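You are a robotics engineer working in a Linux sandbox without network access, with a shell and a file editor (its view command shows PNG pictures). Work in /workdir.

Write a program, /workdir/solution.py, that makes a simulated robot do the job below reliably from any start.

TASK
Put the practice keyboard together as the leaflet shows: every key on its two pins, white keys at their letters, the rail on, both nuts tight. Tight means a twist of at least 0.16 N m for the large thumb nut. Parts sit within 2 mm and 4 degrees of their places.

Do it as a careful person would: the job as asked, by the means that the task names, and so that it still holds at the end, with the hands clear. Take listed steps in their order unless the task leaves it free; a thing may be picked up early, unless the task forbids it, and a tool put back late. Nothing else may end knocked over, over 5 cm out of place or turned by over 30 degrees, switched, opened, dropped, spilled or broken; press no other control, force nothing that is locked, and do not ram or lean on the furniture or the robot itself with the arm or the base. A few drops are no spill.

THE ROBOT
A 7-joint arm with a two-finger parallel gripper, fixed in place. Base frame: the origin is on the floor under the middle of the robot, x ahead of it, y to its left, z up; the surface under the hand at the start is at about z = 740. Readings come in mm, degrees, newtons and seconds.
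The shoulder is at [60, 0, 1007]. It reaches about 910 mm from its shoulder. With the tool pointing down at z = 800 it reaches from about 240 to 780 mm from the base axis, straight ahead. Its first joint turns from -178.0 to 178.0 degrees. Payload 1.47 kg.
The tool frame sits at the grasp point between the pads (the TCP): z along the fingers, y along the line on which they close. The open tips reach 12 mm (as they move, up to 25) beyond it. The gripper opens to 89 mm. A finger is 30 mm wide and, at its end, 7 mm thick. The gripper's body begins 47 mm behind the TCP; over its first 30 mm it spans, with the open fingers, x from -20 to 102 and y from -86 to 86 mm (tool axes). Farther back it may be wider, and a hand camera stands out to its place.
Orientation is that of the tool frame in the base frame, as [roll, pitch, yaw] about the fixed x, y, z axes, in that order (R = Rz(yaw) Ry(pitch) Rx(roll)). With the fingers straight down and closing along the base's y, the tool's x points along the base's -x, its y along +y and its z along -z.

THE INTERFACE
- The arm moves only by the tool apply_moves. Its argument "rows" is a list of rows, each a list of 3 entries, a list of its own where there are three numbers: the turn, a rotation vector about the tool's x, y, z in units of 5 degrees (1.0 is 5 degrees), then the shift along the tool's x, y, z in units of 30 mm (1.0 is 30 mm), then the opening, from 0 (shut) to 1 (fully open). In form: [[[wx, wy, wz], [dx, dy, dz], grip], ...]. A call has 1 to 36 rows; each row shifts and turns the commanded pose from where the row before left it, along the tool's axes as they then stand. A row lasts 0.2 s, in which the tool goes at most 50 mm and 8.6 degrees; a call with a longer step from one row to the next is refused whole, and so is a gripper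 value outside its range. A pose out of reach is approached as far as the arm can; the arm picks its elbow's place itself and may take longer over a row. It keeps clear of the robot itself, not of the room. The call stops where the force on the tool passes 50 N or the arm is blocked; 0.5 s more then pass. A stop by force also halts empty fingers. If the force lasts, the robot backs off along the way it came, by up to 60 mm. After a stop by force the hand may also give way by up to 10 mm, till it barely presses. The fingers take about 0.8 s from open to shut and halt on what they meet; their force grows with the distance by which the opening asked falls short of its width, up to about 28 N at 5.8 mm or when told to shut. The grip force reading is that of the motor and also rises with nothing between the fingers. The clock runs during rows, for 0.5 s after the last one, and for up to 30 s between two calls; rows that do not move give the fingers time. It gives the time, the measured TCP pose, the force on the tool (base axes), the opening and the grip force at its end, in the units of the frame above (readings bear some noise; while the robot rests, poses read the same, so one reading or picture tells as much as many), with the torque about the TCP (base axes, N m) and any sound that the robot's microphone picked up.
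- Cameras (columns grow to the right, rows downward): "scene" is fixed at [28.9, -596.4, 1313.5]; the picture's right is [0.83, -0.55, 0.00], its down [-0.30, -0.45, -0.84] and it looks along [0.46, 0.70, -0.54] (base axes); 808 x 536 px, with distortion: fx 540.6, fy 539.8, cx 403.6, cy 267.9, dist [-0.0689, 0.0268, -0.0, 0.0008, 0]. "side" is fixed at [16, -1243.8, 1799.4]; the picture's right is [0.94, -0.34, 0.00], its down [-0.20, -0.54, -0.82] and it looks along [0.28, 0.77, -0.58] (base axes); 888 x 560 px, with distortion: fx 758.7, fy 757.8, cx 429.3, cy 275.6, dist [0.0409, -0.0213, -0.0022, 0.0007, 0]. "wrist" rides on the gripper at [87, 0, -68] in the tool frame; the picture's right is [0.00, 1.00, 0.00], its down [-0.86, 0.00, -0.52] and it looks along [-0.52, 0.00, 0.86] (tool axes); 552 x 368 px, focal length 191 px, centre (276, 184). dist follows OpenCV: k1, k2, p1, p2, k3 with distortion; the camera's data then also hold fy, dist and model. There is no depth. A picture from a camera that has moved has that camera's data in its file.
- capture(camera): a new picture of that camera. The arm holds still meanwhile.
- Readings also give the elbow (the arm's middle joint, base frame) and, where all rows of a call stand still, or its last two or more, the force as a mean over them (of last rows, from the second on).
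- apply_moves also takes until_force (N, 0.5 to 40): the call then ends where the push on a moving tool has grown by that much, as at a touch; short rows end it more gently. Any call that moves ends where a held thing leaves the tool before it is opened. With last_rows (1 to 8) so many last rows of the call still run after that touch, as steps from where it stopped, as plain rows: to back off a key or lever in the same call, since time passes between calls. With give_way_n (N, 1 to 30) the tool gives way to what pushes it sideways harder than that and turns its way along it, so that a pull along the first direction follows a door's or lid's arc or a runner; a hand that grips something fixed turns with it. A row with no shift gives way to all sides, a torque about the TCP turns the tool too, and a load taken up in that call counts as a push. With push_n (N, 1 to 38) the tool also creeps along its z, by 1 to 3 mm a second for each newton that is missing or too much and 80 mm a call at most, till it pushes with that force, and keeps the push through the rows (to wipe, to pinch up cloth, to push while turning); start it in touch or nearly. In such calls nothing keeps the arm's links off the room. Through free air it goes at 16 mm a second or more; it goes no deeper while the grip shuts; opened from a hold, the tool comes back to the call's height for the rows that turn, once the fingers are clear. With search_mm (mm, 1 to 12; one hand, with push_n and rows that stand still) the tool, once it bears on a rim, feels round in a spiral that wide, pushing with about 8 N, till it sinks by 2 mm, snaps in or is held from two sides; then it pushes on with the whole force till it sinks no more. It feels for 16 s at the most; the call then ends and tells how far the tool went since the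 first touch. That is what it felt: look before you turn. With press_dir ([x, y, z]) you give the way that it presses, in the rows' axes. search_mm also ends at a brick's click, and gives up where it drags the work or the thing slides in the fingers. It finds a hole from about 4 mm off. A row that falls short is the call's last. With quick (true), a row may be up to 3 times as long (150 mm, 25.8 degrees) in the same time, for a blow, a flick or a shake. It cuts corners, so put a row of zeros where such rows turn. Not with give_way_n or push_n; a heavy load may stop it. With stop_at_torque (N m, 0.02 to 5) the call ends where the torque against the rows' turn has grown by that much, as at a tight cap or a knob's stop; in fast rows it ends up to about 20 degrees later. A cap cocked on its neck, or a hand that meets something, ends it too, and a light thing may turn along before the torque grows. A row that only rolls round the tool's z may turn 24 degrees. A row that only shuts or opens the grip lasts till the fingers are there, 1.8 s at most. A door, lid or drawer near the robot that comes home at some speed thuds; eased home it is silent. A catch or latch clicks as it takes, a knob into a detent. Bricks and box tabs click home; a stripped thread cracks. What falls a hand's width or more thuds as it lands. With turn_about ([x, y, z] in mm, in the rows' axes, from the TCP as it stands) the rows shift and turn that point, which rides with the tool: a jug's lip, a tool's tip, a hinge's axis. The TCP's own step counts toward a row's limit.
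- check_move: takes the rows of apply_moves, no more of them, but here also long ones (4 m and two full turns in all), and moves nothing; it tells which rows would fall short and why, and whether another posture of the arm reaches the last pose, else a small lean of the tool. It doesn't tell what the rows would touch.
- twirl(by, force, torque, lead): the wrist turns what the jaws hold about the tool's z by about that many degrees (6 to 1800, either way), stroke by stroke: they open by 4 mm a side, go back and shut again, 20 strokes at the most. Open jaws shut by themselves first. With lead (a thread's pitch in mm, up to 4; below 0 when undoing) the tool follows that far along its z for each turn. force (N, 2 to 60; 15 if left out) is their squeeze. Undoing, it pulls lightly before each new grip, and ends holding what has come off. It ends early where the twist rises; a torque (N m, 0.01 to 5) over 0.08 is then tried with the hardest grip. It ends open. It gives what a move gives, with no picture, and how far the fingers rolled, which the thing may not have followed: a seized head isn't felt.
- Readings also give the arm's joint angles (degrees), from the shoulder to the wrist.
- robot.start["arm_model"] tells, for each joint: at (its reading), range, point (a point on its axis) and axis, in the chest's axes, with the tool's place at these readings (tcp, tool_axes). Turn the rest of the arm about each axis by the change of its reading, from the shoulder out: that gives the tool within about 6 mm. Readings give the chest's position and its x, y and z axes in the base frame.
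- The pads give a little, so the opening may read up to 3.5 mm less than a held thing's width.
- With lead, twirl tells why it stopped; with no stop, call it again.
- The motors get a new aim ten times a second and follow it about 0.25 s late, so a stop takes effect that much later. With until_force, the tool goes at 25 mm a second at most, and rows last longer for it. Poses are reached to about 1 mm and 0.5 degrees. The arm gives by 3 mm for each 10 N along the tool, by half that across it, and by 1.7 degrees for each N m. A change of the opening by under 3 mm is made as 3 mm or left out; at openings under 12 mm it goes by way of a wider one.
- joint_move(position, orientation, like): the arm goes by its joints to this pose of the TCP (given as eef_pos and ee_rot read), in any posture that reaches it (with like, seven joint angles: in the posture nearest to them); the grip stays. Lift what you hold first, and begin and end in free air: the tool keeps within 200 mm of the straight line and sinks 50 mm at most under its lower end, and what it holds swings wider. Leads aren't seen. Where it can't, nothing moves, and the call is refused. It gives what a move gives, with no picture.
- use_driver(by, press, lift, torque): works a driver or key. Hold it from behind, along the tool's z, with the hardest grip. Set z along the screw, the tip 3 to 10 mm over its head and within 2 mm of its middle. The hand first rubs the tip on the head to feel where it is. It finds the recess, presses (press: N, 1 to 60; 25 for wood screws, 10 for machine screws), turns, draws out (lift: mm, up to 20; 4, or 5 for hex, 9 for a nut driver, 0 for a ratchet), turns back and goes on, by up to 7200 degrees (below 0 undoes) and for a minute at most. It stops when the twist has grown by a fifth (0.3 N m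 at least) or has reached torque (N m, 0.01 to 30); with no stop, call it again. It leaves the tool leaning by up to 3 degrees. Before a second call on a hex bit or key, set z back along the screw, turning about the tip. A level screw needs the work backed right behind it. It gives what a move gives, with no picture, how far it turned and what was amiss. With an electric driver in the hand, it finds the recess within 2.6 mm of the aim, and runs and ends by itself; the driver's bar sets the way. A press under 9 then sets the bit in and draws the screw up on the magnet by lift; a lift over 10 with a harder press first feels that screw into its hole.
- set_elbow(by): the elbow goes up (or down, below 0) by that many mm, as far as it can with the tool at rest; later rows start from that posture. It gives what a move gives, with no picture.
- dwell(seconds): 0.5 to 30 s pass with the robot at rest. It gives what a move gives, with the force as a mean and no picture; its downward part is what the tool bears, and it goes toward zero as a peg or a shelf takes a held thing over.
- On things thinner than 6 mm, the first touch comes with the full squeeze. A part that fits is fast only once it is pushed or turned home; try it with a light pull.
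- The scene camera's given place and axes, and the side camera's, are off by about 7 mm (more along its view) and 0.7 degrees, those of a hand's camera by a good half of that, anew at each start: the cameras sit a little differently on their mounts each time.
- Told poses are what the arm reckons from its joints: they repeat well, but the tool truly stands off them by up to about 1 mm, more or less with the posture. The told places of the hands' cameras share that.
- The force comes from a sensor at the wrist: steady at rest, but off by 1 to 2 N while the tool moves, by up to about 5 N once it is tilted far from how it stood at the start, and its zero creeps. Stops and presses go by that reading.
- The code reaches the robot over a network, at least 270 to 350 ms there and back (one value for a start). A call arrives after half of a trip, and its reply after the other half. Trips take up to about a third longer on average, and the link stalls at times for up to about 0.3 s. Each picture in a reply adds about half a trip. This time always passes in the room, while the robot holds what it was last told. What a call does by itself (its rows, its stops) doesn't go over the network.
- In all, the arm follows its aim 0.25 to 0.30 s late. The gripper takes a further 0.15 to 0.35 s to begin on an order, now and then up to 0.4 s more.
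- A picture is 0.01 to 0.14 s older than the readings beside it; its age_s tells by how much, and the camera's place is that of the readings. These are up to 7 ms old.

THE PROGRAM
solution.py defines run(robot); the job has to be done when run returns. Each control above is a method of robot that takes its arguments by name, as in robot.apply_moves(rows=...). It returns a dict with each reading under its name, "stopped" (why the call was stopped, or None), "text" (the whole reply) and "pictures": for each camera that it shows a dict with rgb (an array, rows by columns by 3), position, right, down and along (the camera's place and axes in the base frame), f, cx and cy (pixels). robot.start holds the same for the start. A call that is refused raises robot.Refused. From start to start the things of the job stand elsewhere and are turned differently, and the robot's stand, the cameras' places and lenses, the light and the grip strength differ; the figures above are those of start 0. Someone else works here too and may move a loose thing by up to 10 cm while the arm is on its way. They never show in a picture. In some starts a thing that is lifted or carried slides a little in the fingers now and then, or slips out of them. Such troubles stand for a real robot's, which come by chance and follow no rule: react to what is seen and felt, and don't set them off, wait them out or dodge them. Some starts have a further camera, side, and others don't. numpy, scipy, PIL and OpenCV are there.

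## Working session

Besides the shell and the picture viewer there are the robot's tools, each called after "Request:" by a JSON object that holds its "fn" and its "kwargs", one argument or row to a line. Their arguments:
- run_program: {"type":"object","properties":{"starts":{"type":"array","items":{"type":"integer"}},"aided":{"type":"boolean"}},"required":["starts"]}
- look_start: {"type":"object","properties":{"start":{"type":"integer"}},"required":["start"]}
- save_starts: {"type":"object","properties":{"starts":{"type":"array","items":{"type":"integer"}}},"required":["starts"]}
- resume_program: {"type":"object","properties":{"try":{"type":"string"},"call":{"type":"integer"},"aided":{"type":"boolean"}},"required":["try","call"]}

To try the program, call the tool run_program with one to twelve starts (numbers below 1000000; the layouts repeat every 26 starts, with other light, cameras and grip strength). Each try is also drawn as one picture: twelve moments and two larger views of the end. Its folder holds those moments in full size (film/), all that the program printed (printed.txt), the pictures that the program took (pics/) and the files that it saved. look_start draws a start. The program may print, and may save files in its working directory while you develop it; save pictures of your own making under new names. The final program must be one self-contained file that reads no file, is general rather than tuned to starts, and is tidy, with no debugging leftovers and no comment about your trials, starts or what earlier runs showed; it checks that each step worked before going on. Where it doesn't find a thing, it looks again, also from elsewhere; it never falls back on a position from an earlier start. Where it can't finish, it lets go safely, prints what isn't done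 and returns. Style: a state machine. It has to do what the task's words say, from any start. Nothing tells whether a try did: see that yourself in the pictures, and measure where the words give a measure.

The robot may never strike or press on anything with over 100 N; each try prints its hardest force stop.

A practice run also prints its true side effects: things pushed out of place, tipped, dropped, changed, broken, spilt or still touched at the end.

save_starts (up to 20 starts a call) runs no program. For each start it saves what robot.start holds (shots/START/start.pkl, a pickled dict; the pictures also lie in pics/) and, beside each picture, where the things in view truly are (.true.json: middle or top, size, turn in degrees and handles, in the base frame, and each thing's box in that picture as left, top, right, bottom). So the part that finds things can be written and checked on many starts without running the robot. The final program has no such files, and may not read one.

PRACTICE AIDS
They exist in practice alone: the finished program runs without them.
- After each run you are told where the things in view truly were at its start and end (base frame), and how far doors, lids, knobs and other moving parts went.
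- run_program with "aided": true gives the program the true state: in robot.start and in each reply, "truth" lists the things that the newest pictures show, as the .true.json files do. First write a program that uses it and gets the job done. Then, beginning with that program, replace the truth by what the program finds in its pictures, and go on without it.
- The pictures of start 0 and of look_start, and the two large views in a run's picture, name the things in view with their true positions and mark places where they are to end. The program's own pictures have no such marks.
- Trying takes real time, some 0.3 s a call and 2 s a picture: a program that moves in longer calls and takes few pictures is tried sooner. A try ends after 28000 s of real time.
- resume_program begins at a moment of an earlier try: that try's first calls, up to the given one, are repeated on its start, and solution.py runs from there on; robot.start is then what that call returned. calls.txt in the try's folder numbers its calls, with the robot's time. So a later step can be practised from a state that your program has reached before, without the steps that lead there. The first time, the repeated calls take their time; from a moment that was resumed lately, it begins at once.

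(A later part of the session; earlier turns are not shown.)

```bash
cd /workdir/dev; wc -l src/*; cat src/f_job.py | sed -n 1,620p
```

```text
   97 src/a_geometry.py
  321 src/b_models.py
  411 src/c_view.py
  181 src/d_arm.py
  364 src/e_plan.py
  392 src/f_job.py
 1766 total


# --------------------------------------------------------------------------------------------------- job

TORQUES = (0.25, 0.25, 0.25, 0.25, 0.2, 0.2)  # N m, for each twirl in turn; a tight nut needs 0.16
MOST_GRASPS, MOST_INSERTIONS, MOST_RETAKES = 32, 12, 3
SURVEYS = ((270, 26), (340, 32), (230, 15), (300, 22))  # the height and the pitch for each survey in turn
AIMS = ((0, 0), (0, 0), (0.7, 0), (-0.7, 0), (0, 0.7), (0, -0.7))  # offsets for each insertion in turn
SPIRAL = [place(turn(Z, 190 * root), 0.75 * root * X) for root in np.sqrt(np.arange(16))]


class State(Enum):
    FIND_FRAME = auto()
    CALIBRATE = auto()
    SURVEY = auto()
    CHOOSE = auto()
    APPROACH = auto()
    LOOK_AROUND = auto()
    DRAG = auto()
    PICK = auto()
    SET_DOWN = auto()
    CARRY = auto()
    ALIGN = auto()
    FOLLOW_FRAME = auto()
    PUT_ON = auto()
    TIGHTEN = auto()
    CHECK = auto()
    RETAKE = auto()
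    RETREAT = auto()
    END = auto()


class Job:
    """The state machine. Each state is the method of that name, and gives the state that comes next."""

    def __init__(self, robot):
        self.robot, self.arm = robot, Arm(robot)
        self.bench = Bench(self.arm.kinematics)
        self.todo, self.doubtful, self.spent = leaflet_steps(), [], Counter()
        self.grasp, self.holding = None, False
        self.release = None  # the part's pose at which the fingers are to let go of it
        self.let_go = None  # the tool's pose at which they did, or were about to
        self.thread_left, self.tight = THREAD_LENGTH, False

    def run(self, state=State.FIND_FRAME):
        while state is not State.END:
            self.spent[state] += 1
            try:
                state = getattr(self, state.name.lower())()
            except (self.robot.Refused, ValueError, IndexError) as trouble:
                print(f"Could not go on in {state.name}: {trouble}")
                state = State.END if self.spent[State.RETREAT] > 1 else State.RETREAT

    @property
    def step(self):
        return self.todo[0]

    @property
    def held(self):
        """The pose of the part in the hand."""
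        return self.arm.tool @ inverse(self.grasp.hold)

    # ---- moves that several states make

    def travel(self, target, opening=FULL_OPENING):
        """Takes the empty hand to a pose over the table."""
        arm = self.arm
        arm.rise(TRAVEL)
        arm.asked = opening
        over = raised(target, max(0.0, TABLE_Z + TRAVEL - target[2, 3]))
        return arm.move(*self.bench.route(arm.aim, over, max(arm.opening, opening)), target) and arm.swing(target)

    def view_pose(self, x, y, height, pitch):
        """A pose to look down from, given in the frame's axes and drawn toward the robot as far as need be."""
        at = self.bench.frame @ shift(x, y, height) @ DOWN @ turn(Y, pitch)
        inward = (self.arm.kinematics.shoulder - at[:3, 3]) * (1, 1, 0)
        for _ in range(20):
            if self.arm.kinematics.reaches(at):
                break
            at = shift(*(0.025 * inward)) @ at
        return at

    def bring(self, target):
        """Lifts the held part and takes it over the table to a pose. Tells whether it is still held."""
        arm, grasp = self.arm, self.grasp
        load = place(inverse(grasp.hold), outline(grasp.part.model, 20))
        up = raised(arm.aim, CARRY - (self.held[2, 3] - TABLE_Z))
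        over = raised(target, CARRY - (target[2, 3] - TABLE_Z)) @ grasp.hold
        arm.move(up, *self.bench.route(up, over, grasp.width, load), target @ grasp.hold, step=35)
        log("  brought", arm.opening, arm.force, between(self.bench.frame, self.held)[:3])
        return self.still_holding()

    def still_holding(self):
        if "left the tool" in (self.arm.reading["stopped"] or ""):
            self.arm.wait()
        self.holding = self.arm.opening > self.grasp.width - 4
        return self.holding

    def take_hold(self):
        """Shuts the fingers. If they don't meet the part's width, they open again."""
        arm, grasp = self.arm, self.grasp
        opening = arm.asked
        arm.grip(0)
        log("  grip", arm.opening, arm.reading["grip_force"], arm.force)
        self.holding = abs(arm.opening - grasp.width) < 3
        if not self.holding:
            arm.grip(opening)
        return self.holding

    def open_hand(self, gap):
        self.holding = False
        self.arm.grip(self.grasp.width + gap)

    def rub_on_stud(self):
        """Rubs the held nut round on the tip of its stud, twisting it to and fro. Where it begins to sink, it stays."""
        arm, touch, spot, sinking = self.arm, self.held[2, 3], self.release, False
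        for index, offset in enumerate(SPIRAL):
            spot, before = spot if sinking else self.release @ shift(*offset), self.held[2, 3]
            target = spot @ turn(Z, 0 if index % 2 else -64) @ self.grasp.hold
            arm.rub(raised(target, arm.aim[2, 3] - target[2, 3]), 4)
            log("  rub", offset[:2], between(self.release, self.held)[[0, 1, 2, 5]], arm.force)
            height = self.held[2, 3]
            sinking = height < before - 0.4
            if height < self.release[2, 3] + 1.5 or (height < touch - 2 and not sinking) or not self.still_holding():
                break

    def next_step(self):
        self.bench.add(self.todo.pop(0))
        self.spent.clear()
        return State.CHOOSE

    # ---- finding things

    def find_frame(self):
        arm, kinematics = self.arm, self.arm.kinematics
        for lenient, azimuth in product((False, True), (kinematics.azimuth(arm.tool), 0, 40, -40, 80, -80)):
            arm.swing(on_table(*kinematics.shoulder[:2], azimuth) @ shift(380, 0, 340) @ DOWN @ turn(Y, 28))
            for self.bench.frame in search(arm.look(), FRAME, most=1, lenient=lenient):
                arm.move(self.view_pose(0, 0, 220, 20))
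                self.bench.frame = find_frame(arm.look(), FRAME, lenient=lenient)
                if self.bench.frame is not None:
                    return State.CALIBRATE
        return State.RETREAT

    def calibrate(self):
        """Finds where the camera truly sits on the hand, from views of the frame with the hand turned three ways."""
        arm, views = self.arm, []
        for x, y, spin in ((-20, 20, 90), (30, 0, 0), (-20, -20, -90), (-40, 0, 0)):
            arm.move(self.bench.frame @ shift(x, y, 130) @ turn(Z, spin) @ DOWN)
            views.append(arm.look())
        found = fit(views, FRAME, self.bench.frame, (8, 8, 0, 0.1, 0.1, 2), (12, 9, 6, 4, 2.5, 1.5, 1.5),
                    mount=NOMINAL_MOUNT, mount_spread=(5, 5, 5, 0.7, 0.7, 0.7))
        log("  cal", round(found.match, 2), round(found.lengthwise, 2), between(NOMINAL_MOUNT, found.mount), found.at[:3, 3], heading(found.at))
        if min(found.match, found.lengthwise) < 0.6:
            arm.rise(300)
            return State.FIND_FRAME if self.spent[State.CALIBRATE] < 3 else State.RETREAT
        arm.mount, self.bench.frame = found.mount, flat(found.at)
        return State.SURVEY

    def survey(self):
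        """Looks over the whole table, each time from another height. From the second time on it is less strict
        about colours, and also looks on top of things."""
        bench, count, views = self.bench, self.spent[State.SURVEY], []
        if count > len(SURVEYS):
            return State.RETREAT
        height, pitch = SURVEYS[count - 1]
        bench.mistaken.clear()
        bench.blocked.clear()
        for y in (0, 200, 430, -200, -430):
            self.travel(self.view_pose(0, y, height + 40 * (y == 0), pitch))
            views.append(self.arm.look())
            if bench.leaflet is None:
                bench.leaflet = find_leaflet(views[-1])
            bench.note(views[-1], self.step.name, lenient=count > 1)
        if count > 1 and self.step.name != NUT:
            bench.parts = distinct(bench.parts + find_raised(views, self.step.name, bench.keyboard + bench.furniture))
        log("  ", *[f"{p.name}{'~' * p.lie}{'^' * int(p.is_raised)}{between(bench.frame, p.at)[[0, 1, 5]].round().astype(int).tolist()}{p.trust:.1f}" for p in bench.parts])
        return State.CHOOSE

    def look_around(self):
        """Looks at the table near the hand, where something isn't as it was."""
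        x, y = between(self.bench.frame, self.arm.aim)[:2]
        self.travel(self.view_pose(min(x, 60) - 20, y, 260, 24))
        self.bench.note(self.arm.look(), self.step.name)
        log("  ", *[f"{p.name}{'~' * p.lie}{between(self.bench.frame, p.at)[[0, 1, 5]].round().astype(int).tolist()}{p.trust:.1f}" for p in self.bench.parts])
        return State.CHOOSE

    # ---- taking a part

    def choose(self):
        """Picks a grasp on the part that is needed, or else on what is in its way. If there are fewer parts of its
        kind than there should be, they are first looked for."""
        if not self.todo or self.spent[State.CHOOSE] > MOST_GRASPS:
            return State.RETREAT
        bench, step = self.bench, self.step
        parts = [part for part in bench.parts if part.name == step.name]
        if not parts and step.name in HEAD_OFFSET:
            parts = [part for part in bench.parts if part.name is None]
        needed = sum(later.name == step.name for later in self.todo) if self.spent[State.SURVEY] < 2 else 1
        if len(parts) >= needed:
            self.grasp = bench.plan_grasp(parts, step) or bench.plan_clearing(parts, step)
            if self.grasp:
                log("  grasp", self.grasp.part.name, self.grasp.clears, self.grasp.rank, self.grasp.part.lie, between(DOWN, self.grasp.hold), between(self.bench.frame, self.grasp.part.at)[[0, 1, 5]])
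                return State.APPROACH
        return State.DRAG if self.spent[State.SURVEY] > self.spent[State.DRAG] + 1 else State.SURVEY

    def drag(self):
        """Frees a part that can't be taken as it lies: the shut fingers press on it and draw it along."""
        arm, plan = self.arm, self.bench.plan_drag(self.step.name)
        if plan is None:
            return State.SURVEY
        tool, way = plan
        if self.travel(raised(tool, HOVER), 0) and not arm.feel(tool, 3):
            log("  touch", between(self.bench.frame, arm.tool @ shift(z=TIP)), arm.force)
            arm.rub(shift(*way) @ arm.aim, 4)
            log("  dragged", between(self.bench.frame, arm.tool @ shift(z=TIP)), arm.force)
        self.bench.mistaken.clear()
        return State.LOOK_AROUND

    def approach(self):
        grasp, lie = self.grasp, self.grasp.part.lie
        arrived = self.travel(raised(grasp.tool, HOVER), grasp.opening + 12)
        if not (arrived and self.bench.confirm(self.arm.look(), grasp.part)):
            return State.LOOK_AROUND
        grasp.direct &= grasp.part.name is not None
        as_planned = (grasp.clears or grasp.part.name in (self.step.name, None)) and grasp.part.lie == lie
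        return State.PICK if as_planned and np.linalg.norm(between(self.arm.aim, grasp.tool)[3:]) < 20 else State.CHOOSE

    def pick(self):
        arm, grasp = self.arm, self.grasp
        arm.asked = grasp.opening
        reached = arm.move(raised(grasp.tool, 35)) and arm.swing(raised(grasp.tool, 33), keep_posture=True) \
            and arm.feel(grasp.tool, 6, 5)
        log("  down", reached, between(grasp.tool, arm.tool), arm.opening)
        if not reached:
            self.bench.blocked.append(grasp.tool)
        if not (reached and self.bench.track(arm.look(), grasp.part, 0.6) and self.take_hold()):
            return State.LOOK_AROUND
        self.bench.parts.remove(grasp.part)
        self.let_go, self.thread_left, self.tight = None, THREAD_LENGTH, False
        miss = between(grasp.tool, arm.tool)
        grasp.hold = grasp.hold @ shift(miss[0], 0, miss[2]) @ turn(Y, miss[4])
        return State.CARRY if grasp.direct else State.SET_DOWN

    def set_down(self):
        """Lays the held part on a clear spot: turned nearer upright, or as it lay, to be taken with a better grasp."""
        arm, grasp, bench = self.arm, self.grasp, self.bench
        for attempt in range(3):
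            spot = bench.free_spot(grasp, self.step) if attempt < 2 else None
            spot = grasp.part.at if spot is None else spot
            if not self.bring(raised(spot, 36)):
                return State.LOOK_AROUND
            arm.feel(raised(spot, -6) @ grasp.hold, 3, 2.5)
            log("  set", between(bench.frame, spot)[[0, 1, 5]], between(spot, self.held), self.held[2, 3] - spot[2, 3], arm.force, arm.opening)
            if self.held[2, 3] < spot[2, 3] + 8:
                break
            bench.free[bench.cells(replace(grasp.part, at=spot).footprint())] = False
        self.open_hand(7 if grasp.turning is None else 4)
        arm.move(arm.aim @ shift(z=-25), step=10)
        if grasp.turning is not None:
            return State.LOOK_AROUND
        bench.parts.append(replace(grasp.part, at=spot))
        return State.CHOOSE

    # ---- putting it on

    def carry(self):
        grasp, step = self.grasp, self.step
        if step.name in (RAIL, NUT):
            spin = turn(Z, heading(grasp.hold))
            grasp.part.at, grasp.hold = grasp.part.at @ spin, inverse(spin) @ grasp.hold
        if self.bring(self.bench.frame @ step.above(10)):
            return State.ALIGN
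        return State.LOOK_AROUND if self.let_go is None else State.CHECK

    def align(self):
        """Measures the held part and the frame in one picture."""
        grasp, step = self.grasp, self.step
        if self.spent[State.ALIGN] > MOST_INSERTIONS:
            return State.RETREAT
        view = self.arm.look()
        held = find_held(view, step.model, view.tool @ inverse(grasp.hold))
        log("  hand", between(view.tool @ inverse(grasp.hold), held.at), round(held.match, 2), round(held.lengthwise, 2), held.count)
        if held.match + held.lengthwise < 1.05:
            return State.SET_DOWN
        grasp.hold = inverse(held.at) @ view.tool
        if not step.suits(grasp.hold):
            return State.SET_DOWN
        frame = self.bench.measure_frame(view, [(held.at, step.model)])
        if frame is None:
            return State.FOLLOW_FRAME
        self.release = frame @ shift(*AIMS[self.spent[State.PUT_ON] % len(AIMS)]) @ step.release
        return State.PUT_ON

    def follow_frame(self):
        """Looks for a frame that has been moved, with the part still in the hand."""
        arm, bench = self.arm, self.bench
        for x, height in ((-20, 190), (-60, 250), (20, 250)):
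            arm.rise(TRAVEL + 20)
            arm.move(self.view_pose(x, 0, height, 0), step=35)
            if not self.still_holding():
                return State.LOOK_AROUND
            turned = heading(bench.frame)
            frame = find_frame(arm.look(), bench.assembly, (turned - 45, turned + 45), [(self.held, self.step.model)])
            if frame is not None:
                bench.frame = frame
                return State.CARRY
        return State.RETREAT

    def put_on(self):
        """Lowers the part over its pin or studs. Where it bears on their tips, it is felt round. If it doesn't
        go down, it is lifted for a new try, unless it has caught and holds against a light pull."""
        arm, hold, step, release = self.arm, self.grasp.hold, self.step, self.release
        self.let_go = release @ hold
        arm.swing(raised(release, step.top + 6 - step.release[2, 3]) @ hold, keep_posture=True)
        log("  over", between(release, self.held))
        arm.feel(release @ hold, 4 if step.name == NUT else 6, 2.5)
        log("  insert", between(release, self.held), arm.force, arm.reading["torque"], arm.opening)
        if between(release, self.held)[2] > 2 and self.still_holding():
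            if step.name == NUT:
                self.rub_on_stud()
            else:
                arm.search(6, 3)
            log("  search", between(release, self.held), arm.force, arm.reading["torque"], arm.opening)
        if not self.still_holding():
            return State.CHECK
        miss, lowest = between(release, self.held), arm.tool
        slid_on = np.linalg.norm(miss[:2]) < 4 and (-4.5 < miss[2] < 2 if step.name == NUT else miss[2] < 3)
        if not slid_on and arm.feel(raised(arm.aim, step.top + 10 - (self.held[2, 3] - TABLE_Z)), 10):
            return State.CARRY
        self.let_go = lowest
        self.open_hand(step.gap)
        return State.TIGHTEN if step.name == NUT else State.CHECK

    def tighten(self):
        """Runs the nut down with the tool centred on its stud. It is tight when the twist has risen at the end of
        the thread, or twice in a row."""
        arm, step, rose_before = self.arm, self.step, False
        seated = shift(*(self.bench.frame @ step.rest)[:3, 3]) @ tips_at(0, 0, step.grip_z, heading(arm.aim))
        arm.move(raised(seated, max(0.0, self.thread_left)), step=10)
        for torque in TORQUES:
            arm.rise(seated[2, 3] - TABLE_Z - 1)
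            rolled, rose = arm.twirl(torque)
            self.thread_left -= rolled / 360 * NUT_LEAD
            self.tight, rose_before = rose and (rose_before or self.thread_left < 1), rose
            if self.tight:
                break
        self.let_go = raised(seated, max(0.0, self.thread_left))
        return State.CHECK

    def check(self):
        """Looks whether the part sits in its place; if not at first, then once more from higher up."""
        arm, step = self.arm, self.step
        for lift in (45, 40):
            arm.move(raised(arm.aim, lift), step=20)
            arm.grip(40)
            if self.bench.is_seated(arm.look(), step) and (self.tight or step.name != NUT):
                return self.next_step()
        if self.let_go is not None and self.spent[State.RETAKE] < MOST_RETAKES:
            return State.RETAKE
        if step.name == NUT and self.spent[State.TIGHTEN] > MOST_RETAKES:
            self.doubtful.append(step)
            return self.next_step()
        return State.LOOK_AROUND

    def retake(self):
        """Goes back to a part that was let go of but isn't seated."""
        arm, step = self.arm, self.step
        self.open_hand(step.gap)
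        arm.move(raised(self.let_go, 25))
        arm.feel(self.let_go, 6, 4)
        if not self.take_hold():
            return State.LOOK_AROUND
        if step.name == NUT:
            self.open_hand(step.gap)
            return State.TIGHTEN
        arm.move(raised(arm.aim, step.top + 10 - step.release[2, 3]), step=10)
        return State.CARRY

    def retreat(self):
        if self.holding and self.spent[State.RETREAT] == 1:
            self.set_down()
        self.arm.rise(250)
        for step in self.doubtful:
            print(f"Not sure to be tight: {step.title}")
        for step in self.todo:
            print(f"Not done: {step.title}")
        return State.END


def run(robot):
    Job(robot).run()
```

```bash
cd /workdir/dev; cat src/e_plan.py; grep -n "rest\|hand\|insert" /workdir/runs/062_start128/log.txt | tail -14 | cut -c1-200
```

```text
# ---------------------------------------------------------------------------------------------- planning

HOVER = 72.0  # how far over a grasp the hand stops to look
TRAVEL = 135.0  # the empty tool's height over the table
CARRY = 90.0  # a carried part's height over the table
DRAG = 30.0  # how far a part is drawn over the table to free it
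CELL, CELLS = 5.0, 400  # the map of the table: a cell's size, and how many make a side


def box_points(box, spacing):
    """Points all over the faces of a box."""
    points = grid(*(np.linspace(low, high, 1 + math.ceil((high - low) / spacing)) for low, high in zip(*box)))
    return points[((points == box[0]) | (points == box[1])).any(1)]


@lru_cache
def hand_points(opening):
    """Points all over the fingers, the gripper's body, the camera and the wrist, in the tool's axes."""
    rises, thickness = np.arange(0, 73, 4), ((0, 11, 12, 37, 38, 49, 63, 72), (7, 7, 13, 13, 18, 18, 31, 50))
    finger = np.vstack([grid(np.linspace(-15, 15, 5), opening / 2 + np.array([0, outer]), TIP - rise)
                        for rise, outer in zip(rises, np.interp(rises, *thickness))])
    body = [((-25, -55, -140), (32, 55, -47)), ((-50, -50, -290), (50, 50, -140)),
            ((-60, -20, -122), (-25, 20, -76)), ((40, -20, -112), (113, 20, -80)), ((72, -20, -80), (102, 20, -59))]
    return np.vstack([finger, finger * (1, -1, 1), *(box_points(box, 10) for box in body)])


def outline(model, spacing=10):
    return np.vstack([box_points(box, spacing) for box in model.boxes])


def clearance(points, solids):
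    return min((distance_to(solid, points).min() for solid in solids), default=np.inf)


@dataclass(eq=False)
class Step:
    """One part to be put on. Its poses are given in the frame: where it ends, and where the fingers let go of it.
    The fingers take it at grip_x along it, with their tips grip_z over its underside.
    It slides on from the height top."""
    name: str
    rest: np.ndarray
    release: np.ndarray
    top: float
    grip_x: float
    grip_z: float

    @property
    def model(self):
        return MODELS[self.name]

    @property
    def title(self):
        return self.name if self.name in (RAIL, NUT) else f"{self.name} key"

    @property
    def gap(self):
        """How much wider than the part the fingers open to let go of it."""
        return 8 if self.name == NUT else 5

    def above(self, height):
        """The part's pose in the frame when it is this far over what it slides on."""
        return raised(self.rest, self.top + height - self.rest[2, 3])

    def suits(self, hold):
        """Whether the part can be put on with the tool at this pose on it."""
        tips = between(shift(self.grip_x, 0, self.grip_z) @ DOWN, hold @ shift(z=TIP))
        return abs(tips[0]) < 8 and abs(tips[2]) < 7 and abs(tips[4]) < 7


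def leaflet_steps():
    """The black keys, the white keys from C to B, the rail and the nuts."""
    steps = []
    for seat in BLACK_SEATS + WHITE_SEATS:
        if seat.letter == SHARP:
            height, dip, grip_x, grip_z = 31.0, 0.0, 3.0, 17.0
        else:
            height, dip, grip_x, grip_z = (42.0, 2.0, -2.0, 19.0) if seat.letter in "EF" else (37.5, 1.2, -2.0, 19.0)
        steps.append(Step(seat.letter, shift(seat.x, seat.y, KEY_REST), shift(seat.x, seat.y, height) @ turn(Y, -dip),
                          PIN_TOP, grip_x, grip_z))
    rail = shift(STUD_X, 0, CHEEK_TOP) @ turn(Z, 90)
    steps.append(Step(RAIL, rail, raised(rail, 4), STUD_TOP, 0.0, 6.0))
    for y in (STUD_Y, -STUD_Y):
        steps.append(Step(NUT, shift(STUD_X, y, CHEEK_TOP + RAIL_HEIGHT), shift(STUD_X, y, STUD_TOP - NUT_BORE),
                          STUD_TOP, 0.0, 3.0))
    return steps


@dataclass(eq=False)
class Grasp:
    """The tool's pose on a part. With a direct grasp the part can be put on. With others it is set down again,
    after the tool has made the turning, if there is one. Of two grasps, the one with the lower rank is better.
    With a skew, the tool comes down turned by that much, and the closing fingers swing the part into line.
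    A grasp that clears is for a part that lies in the way of the one that is needed."""
    part: Part
    hold: np.ndarray
    width: float
    rank: float = 0.0
    direct: bool = False
    turning: np.ndarray = None
    skew: float = 0.0
    clears: bool = False

    @property
    def tool(self):
        tips = shift(*place(self.hold, TIP * Z))
        return self.part.at @ tips @ turn(Z, self.skew) @ inverse(tips) @ self.hold

    @property
    def opening(self):
        return self.width + 7 + 0.8 * abs(self.skew)

    def laid_at(self, spot):
        """The part's pose when it is set down at a level pose on the table."""
        if self.turning is None:
            return spot @ self.part.posture.base
        at = pose(spot[:3, 3], (spot @ self.hold @ self.turning @ inverse(self.hold))[:3, :3])
        lowest = min(place(at, outline(self.part.model))[:, 2].min(),
                     place(at @ self.hold, hand_points(self.opening))[:, 2].min() - 2)
        return raised(at, TABLE_Z - lowest)


def best_grasps(part, step):
    """The grasps with which a part can be put on or, if it has fallen over, turned."""
    if part.lie != UPRIGHT:
        return [Grasp(part, hold, width, 0.5, turning=turning) for hold, width, turning in part.posture.turnings]
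    spins = {RAIL: (0, 180), NUT: range(0, 360, 15)}.get(part.name, [0])
    return [Grasp(part, tips_at(step.grip_x, 0, step.grip_z, spin), part.posture.width, direct=True) for spin in spins]


def slanted_grasps(part, slants):
    """For each slant, given as pitch, roll and skew, and each place along the part: a list of the grasps there."""
    def hold(x, spin, pitch, roll):
        if part.name == NUT:
            return corner_down(spin, pitch)
        sines = np.abs(np.sin(np.radians([pitch, roll])))
        return tips_at(x, 0, 3 + sines @ (FINGER_HALF, width / 2 + 10), spin, pitch, roll)

    width, spins = part.posture.width, range(0, 360, 15 if part.model.turns == 1 else 180)
    return [[Grasp(part, hold(x, spin, p, r), width, skew=s)
             for spin, p, r, s in product(spins, {pitch, -pitch}, {roll, -roll}, {skew, -skew})]
            for (pitch, roll, skew), x in product(slants, part.posture.places)]


def other_grasps(part, hemmed_in):
    """Ever more awkward grasps, with which a part can only be moved. Skewed ones need room beside it."""
    groups = slanted_grasps(part, [(pitch, 0, 0) for pitch in (0, 10, 20, 30)])
    groups += [[Grasp(part, hold, width) for hold, width in pinch] for pinch in part.posture.pinches]
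    if part.name == NUT:
        groups += slanted_grasps(part, [(45, 0, 0), (58, 0, 0)])
    else:
        groups += slanted_grasps(part, [(30, 12, 0), (30, 20, 0), (45, 12, 0)])
        groups += [] if hemmed_in else slanted_grasps(part, [(45, 0, 30), (45, 0, 45)])
    return [replace(grasp, rank=rank) for rank, group in enumerate(groups, 1) for grasp in group]


class Bench:
    """What is known of the things on the table, and the ways between them."""

    def __init__(self, kinematics):
        self.kinematics = kinematics
        self.frame, self.leaflet, self.assembly = None, None, assembly_model(FRAME, [])
        self.parts, self.mistaken, self.done = [], [], []
        self.blocked = []  # poses of the tool that it could not come down to
        self.free = np.zeros((CELLS, CELLS), bool)

    @property
    def keyboard(self):
        return [(self.frame, self.assembly)]

    @property
    def furniture(self):
        return [] if self.leaflet is None else [(self.leaflet @ turn(Y, LEAFLET_LEAN), LEAFLET_BODY)]

    def solids(self, but=None):
        return self.keyboard + [part.solid for part in self.parts if part is not but]

    def add(self, step):
        self.done.append(step)
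        self.blocked.clear()
        self.assembly = assembly_model(FRAME, [(step.rest, step.model) for step in self.done])

    @staticmethod
    def cells(points):
        """Where points lie in the map that tells on which parts of the table nothing unknown was seen."""
        return tuple(np.clip((points[:, :2] / CELL).round().astype(int) + CELLS // 2, 0, CELLS - 1).T)

    def has_room(self, tool, opening, solids, margin=1.5):
        """Whether the hand can come down to this pose from above."""
        points = np.vstack([place(raised(tool, height), hand_points(opening)) for height in (0, 20, HOVER)])
        return (points[:, 2].min() > TABLE_Z + 1.5 and clearance(points, self.furniture) > 7
                and clearance(points[points[:, 2] < TABLE_Z + 100], solids) > margin
                and self.kinematics.reaches(tool, raised(tool, CARRY)))

    def plan_grasp(self, parts, step):
        """The best grasp on any of these parts, or None."""
        grasps = []
        for part in parts:
            hemmed_in = clearance(place(part.at, outline(part.model)), self.solids(but=part)) < 14
            grasps += best_grasps(part, step) + other_grasps(part, hemmed_in)
        return self.best_of(grasps, step)

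    def plan_clearing(self, parts, step):
        """The best grasp on something that lies close beside one of these parts, or None."""
        points = np.vstack([place(part.at, outline(part.model)) for part in parts])
        near = [other for other in self.parts if other not in parts and clearance(points, [other.solid]) < 14]
        grasps = [replace(grasp, clears=True) for other in near for grasp in other_grasps(other, hemmed_in=True)]
        return self.best_of(grasps, step)

    def plan_drag(self, name):
        """A pose for the shut fingers on what may be a part of this name, and the way to draw it; or None."""
        parts = sorted((part for part in self.parts + self.mistaken if part.name == name), key=lambda p: -p.trust)
        for part in parts:
            ways, spins = self.ways_out(part)[:3], range(0, 360, 30)
            for way, pitch, out, spin in product(ways, (0, 30, 45, 58), (0, 5, 10), spins):
                tool = shift(*(out * way)) @ flat(part.at) @ corner_down(spin, pitch)
                if all(self.has_room(shift(*(length * way)) @ tool, 0, self.keyboard) for length in (0, DRAG)):
                    return tool, DRAG * way
        return None

    def ways_out(self, part):
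        """The directions in which a part can be drawn over the table, best first: away from the frame and the
        leaflet, back into reach, and across its length."""
        def merit(way):
            points = place(part.at, part.model.core) + DRAG * way
            far = np.linalg.norm((points.mean(0) - self.kinematics.shoulder)[:2])
            return min(clearance(points, self.keyboard + self.furniture), 70) - max(far, 650) \
                + 10 * abs(way @ part.at[:3, 1])

        ways = [(flat(part.at) @ turn(Z, angle))[:3, 0] for angle in range(0, 360, 30)]
        return sorted((way for way in ways if self.free[self.cells(part.footprint() + 2 * DRAG * way)].mean() > 0.6),
                      key=merit, reverse=True)

    def best_of(self, grasps, step):
        """The best of these grasps that can be made, or None. What lies on top of other things comes first."""
        def order(grasp):
            way = abs(self.kinematics.wrist(grasp.tool)) + np.linalg.norm(grasp.tool[:3, 3] - self.frame[:3, 3])
            return not grasp.part.is_raised, grasp.rank, way

        for grasp in sorted(grasps, key=order):
            if all(np.abs(between(tool, grasp.tool)).max() > 4 for tool in self.blocked) \
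                    and self.has_room(grasp.tool, grasp.opening, self.solids(but=grasp.part)) \
                    and (grasp.turning is None or self.free_spot(grasp, step) is not None):
                return grasp
        return None

    def free_spot(self, grasp, step):
        """A pose in which a held part can be set down, and then be taken with a better grasp; or None.
        It lies in a clear lane beside the frame or, failing that, near where the part lay."""
        part, side = grasp.part, np.sign(between(self.frame, grasp.part.at)[1])
        lanes = [(self.frame @ shift(x, s * y) @ turn(Z, spin), 20)
                 for spin, s, x, y in product((0, 180), (side, -side), (20, 70, -30, 120), range(180, 620, 10))]
        nearby = [(flat(part.at) @ shift(x, s * y), 6) for x, y, s in product((0, 40, -40), range(0, 50, 5), (1, -1))]
        points, solids = outline(part.model), self.solids(but=part)
        for spot, margin in lanes + nearby:
            laid = replace(part, at=grasp.laid_at(spot))
            if not (self.free[self.cells(replace(part, at=spot).footprint())].mean() > 0.95
                    and clearance(place(laid.at, points), solids + self.furniture) > margin
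                    and self.has_room(laid.at @ grasp.hold, grasp.opening, solids, margin / 2 - 1.5)):
                continue
            if grasp.turning is not None \
                    or any(self.has_room(then.tool, then.opening, solids) for then in best_grasps(laid, step)):
                return laid.at
        return None

    def route(self, start, end, opening, load=np.zeros((0, 3))):
        """The poses on the way between two poses over the table: straight if that is clear of the leaflet, else
        round its front. load: points of what is carried, in the tool's axes."""
        def in_front(at, x):
            local = between(self.frame, at)
            return pose(place(self.frame, (min(local[0], x), *local[1:3])), at[:3, :3])

        points = np.vstack([hand_points(round(opening)), load])
        best = None
        for x in (np.inf, 100, 50, 0, -50):
            a, b = in_front(start, x), in_front(end, x)
            long_turn = abs(self.kinematics.wrist(a) - self.kinematics.wrist(b)) > 100
            way = [a, self.kinematics.halfway(a, b), b, end] if long_turn else [a, b, end]
            passed = [blend(p, q, share) for p, q in zip([start] + way, way) for share in np.linspace(0, 1, 9)]
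            room = clearance(np.vstack([place(at, points) for at in passed]), self.furniture)
            if best is None or room > best[0] + 1:
                best = room, [q for p, q in zip([start] + way, way) if np.abs(between(p, q)).max() > 0.01]
            if room > 20:
                break
        return best[1]

    def note(self, view, sought, lenient=False):
        """Takes in what a view shows.
        A part is forgotten if the bare table, or clearly another part, shows in its place."""
        found = [new for new in find_parts(view, self.keyboard + self.furniture, sought, lenient)
                 if not any(new.is_like(old) for old in self.mistaken)]
        for new, old in product(found, self.parts):
            if new.name is None and old.name in HEAD_OFFSET and old.lie == UPRIGHT and new.overlaps(old):
                new.name = old.name
        kept = [old for old in self.parts
                if (view.lookup(view.chance(TABLE), place(old.at, old.model.core)) == 1).mean() < 0.3
                and not any(new.trust > 3 and new.overlaps(old) and not new.is_like(old) for new in found)]
        self.parts = distinct(kept + found)
        self.map_table(view)

    def map_table(self, view):
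        """Marks as free where the view shows the bare table and where known parts lie,
        and as taken where it shows something else."""
        points = grid(*[(np.arange(CELLS) - CELLS // 2) * CELL] * 2, TABLE_Z)
        open_view = cv2.erode(view.beside(self.solids() + self.furniture).astype(np.uint8), np.ones((5, 5))) > 0
        points = points[view.is_near(points) & view.lookup(open_view, points)]
        self.free[self.cells(points)] = view.lookup(view.chance(TABLE), points) == 1
        for part in self.parts:
            self.free[self.cells(part.footprint())] = True

    def track(self, view, part, least):
        """Measures a part again near where it was. Tells whether it is still there."""
        found = fit([view], part.model, part.at, part.play, (8, 5, 3, 1.5), self.solids(but=part))
        log("  track", between(part.at, found.at)[[0, 1, 5]], round(found.match, 2), round(found.lengthwise, 2), found.count)
        if found.match >= least:
            part.at = found.at
        return found.match >= least

    def confirm(self, view, part):
        """Measures a part from close by, and sees how it lies and what its letter is.
        A part that isn't there is forgotten. From straight above, a nut's collar hardly shows."""
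        solids, from_above = self.solids(but=part), np.linalg.norm(view.eye[:2] - part.at[:2, 3]) < 55
        fits = {guess: fit([view], guess.model, guess.at, guess.play, (8, 5, 3, 1.5), solids)
                for guess in ([part] if from_above else part.lookalikes())}
        best = max(fits, key=lambda guess: fits[guess].evidence + 2 * (guess is part))
        found = fits[best]
        log("  confirm", *[f"{g.lie}:{100 * f.match:.0f}/{100 * f.lengthwise:.0f}/{f.evidence:.0f}" for g, f in fits.items()], between(part.at, found.at)[[0, 1, 5]], found.count)
        if found.match < 0.8 and part.name != NUT:
            leaning = find_leaning(view, best.model, best.at, solids)
            log("  leaning", between(part.at, leaning.at), round(leaning.match, 2), round(leaning.lengthwise, 2), leaning.count)
            found = leaning if min(leaning.match, leaning.lengthwise) > 0.8 else found
        least = np.clip(1.25 - colour_score(view, best.model, found.at[None])[0], 0.8, 0.9)
        if found.match < (0.6 if from_above and part.name == NUT else least):
            self.parts.remove(part)
            self.mistaken.append(part)
            return False
        part.at, part.lie, part.trust = found.at, best.lie, max(part.trust, 3.2)
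        if part.name not in (SHARP, RAIL, NUT) and part.lie == UPRIGHT:
            letter, found = read_letter(view, part.at, part.play / 2, solids)
            part.name, part.at = letter or part.name, found.at
        return True

    def measure_frame(self, view, solids):
        """The frame's pose as a close view shows it, or None if it is no longer about where it was."""
        for spread, reaches in (((1.5, 1.5, 1, 0.1, 0.1, 0.3), (2.5, 1.5)), ((5, 5, 1, 0.1, 0.1, 1.5), (8, 5, 3, 1.5))):
            whole = fit([view], self.assembly, self.frame, spread, reaches, solids)
            log("  frame", between(self.frame, whole.at), round(whole.match, 2), round(whole.lengthwise, 2), whole.count)
            if min(whole.match, whole.lengthwise) > 0.58:
                self.frame = flat(whole.at)
                return fit([view], FRAME, whole.at, (0.6, 0.6, 0.8, 0.1, 0.1, 0.2), (1.5,), solids + self.keyboard).at
        return None

    def is_seated(self, view, step):
        """Whether a view shows the part of this step in its place."""
        frame = self.measure_frame(view, [(self.frame @ step.rest, step.model)])
        rest = (self.frame if frame is None else frame) @ step.rest
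        play = (0.3, 0.3, 5, 0.2, 0.2, 0) if step.name == NUT else (1.5, 1.5, 5, 1, 2, 1)
        found = fit([view], step.model, rest, play, (5, 3, 1.5), self.keyboard)
        front = np.array([0 if step.name in (RAIL, NUT) else -100, 0, 0])
        miss = place(found.at, front) - place(rest, front)
        log("  rest", between(rest, found.at), miss, round(found.match, 2), round(found.lengthwise, 2), found.count)
        least = {RAIL: 0.6, NUT: 0.7}.get(step.name, 0.8)
        return found.match > least and np.linalg.norm(miss[:2]) < 3 and abs(miss[2]) < 3.5
290:  hand [-0.02 -0.13  0.34  0.01  0.59 -0.14] 0.85 0.86 104
294:  insert [-0.02 -0.09  0.24  0.03  0.12  0.05] [1.  0.4 0.1] [0.03, 0.05, 0.01] 11.9
298:  rest [-0.03 -0.12  0.43  0.02  0.32  0.17] [ 0.22 -0.34  0.99] 0.92 0.97 138
313:  hand [ 0.1  -0.08  0.4  -0.04  0.23 -0.16] 0.88 1.0 106
317:  insert [ 0.12  0.17  0.3  -0.07 -0.16 -0.09] [2.4 1.1 0.4] [-0.01, -0.02, 0.03] 11.9
321:  rest [-0.33 -0.17  0.63  0.38  0.13  0.07] [-0.09 -0.44  0.85] 0.99 1.0 150
350:  hand [ 0.22  0.03 -0.13  0.03 -0.14 -0.17] 0.65 0.81 51
354:  insert [-0.5   0.29 -0.29  0.3   0.1   0.21] [0.2 0.3 0. ] [-0.04, 0.04, 0.01] 14.7
358:  rest [-0.71  0.18  2.14 -0.02 -1.59 -0.03] [ 0.28 -0.68  2.14] 0.58 0.77 45
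361:  rest [-0.91  0.14  3.99 -0.06 -2.09  0.06] [ 0.43 -0.83  3.99] 0.67 0.91 50
368:  hand [ 0.35  0.06 -3.37  0.03 -0.52 -0.19] 0.66 0.9 53
372:  insert [-0.35  0.37  0.42 -0.   -0.11  0.14] [ 0.2  0.2 -0.3] [-0.02, 0.03, 0.02] 14.7
376:  rest [-0.57  0.27  2.06 -0.01 -1.42 -0.05] [ 0.12 -0.62  2.06] 0.53 0.71 41
379:  rest [-0.69  0.47  3.67 -0.12 -1.76 -0.11] [ 0.04 -0.84  3.67] 0.63 0.79 49
```

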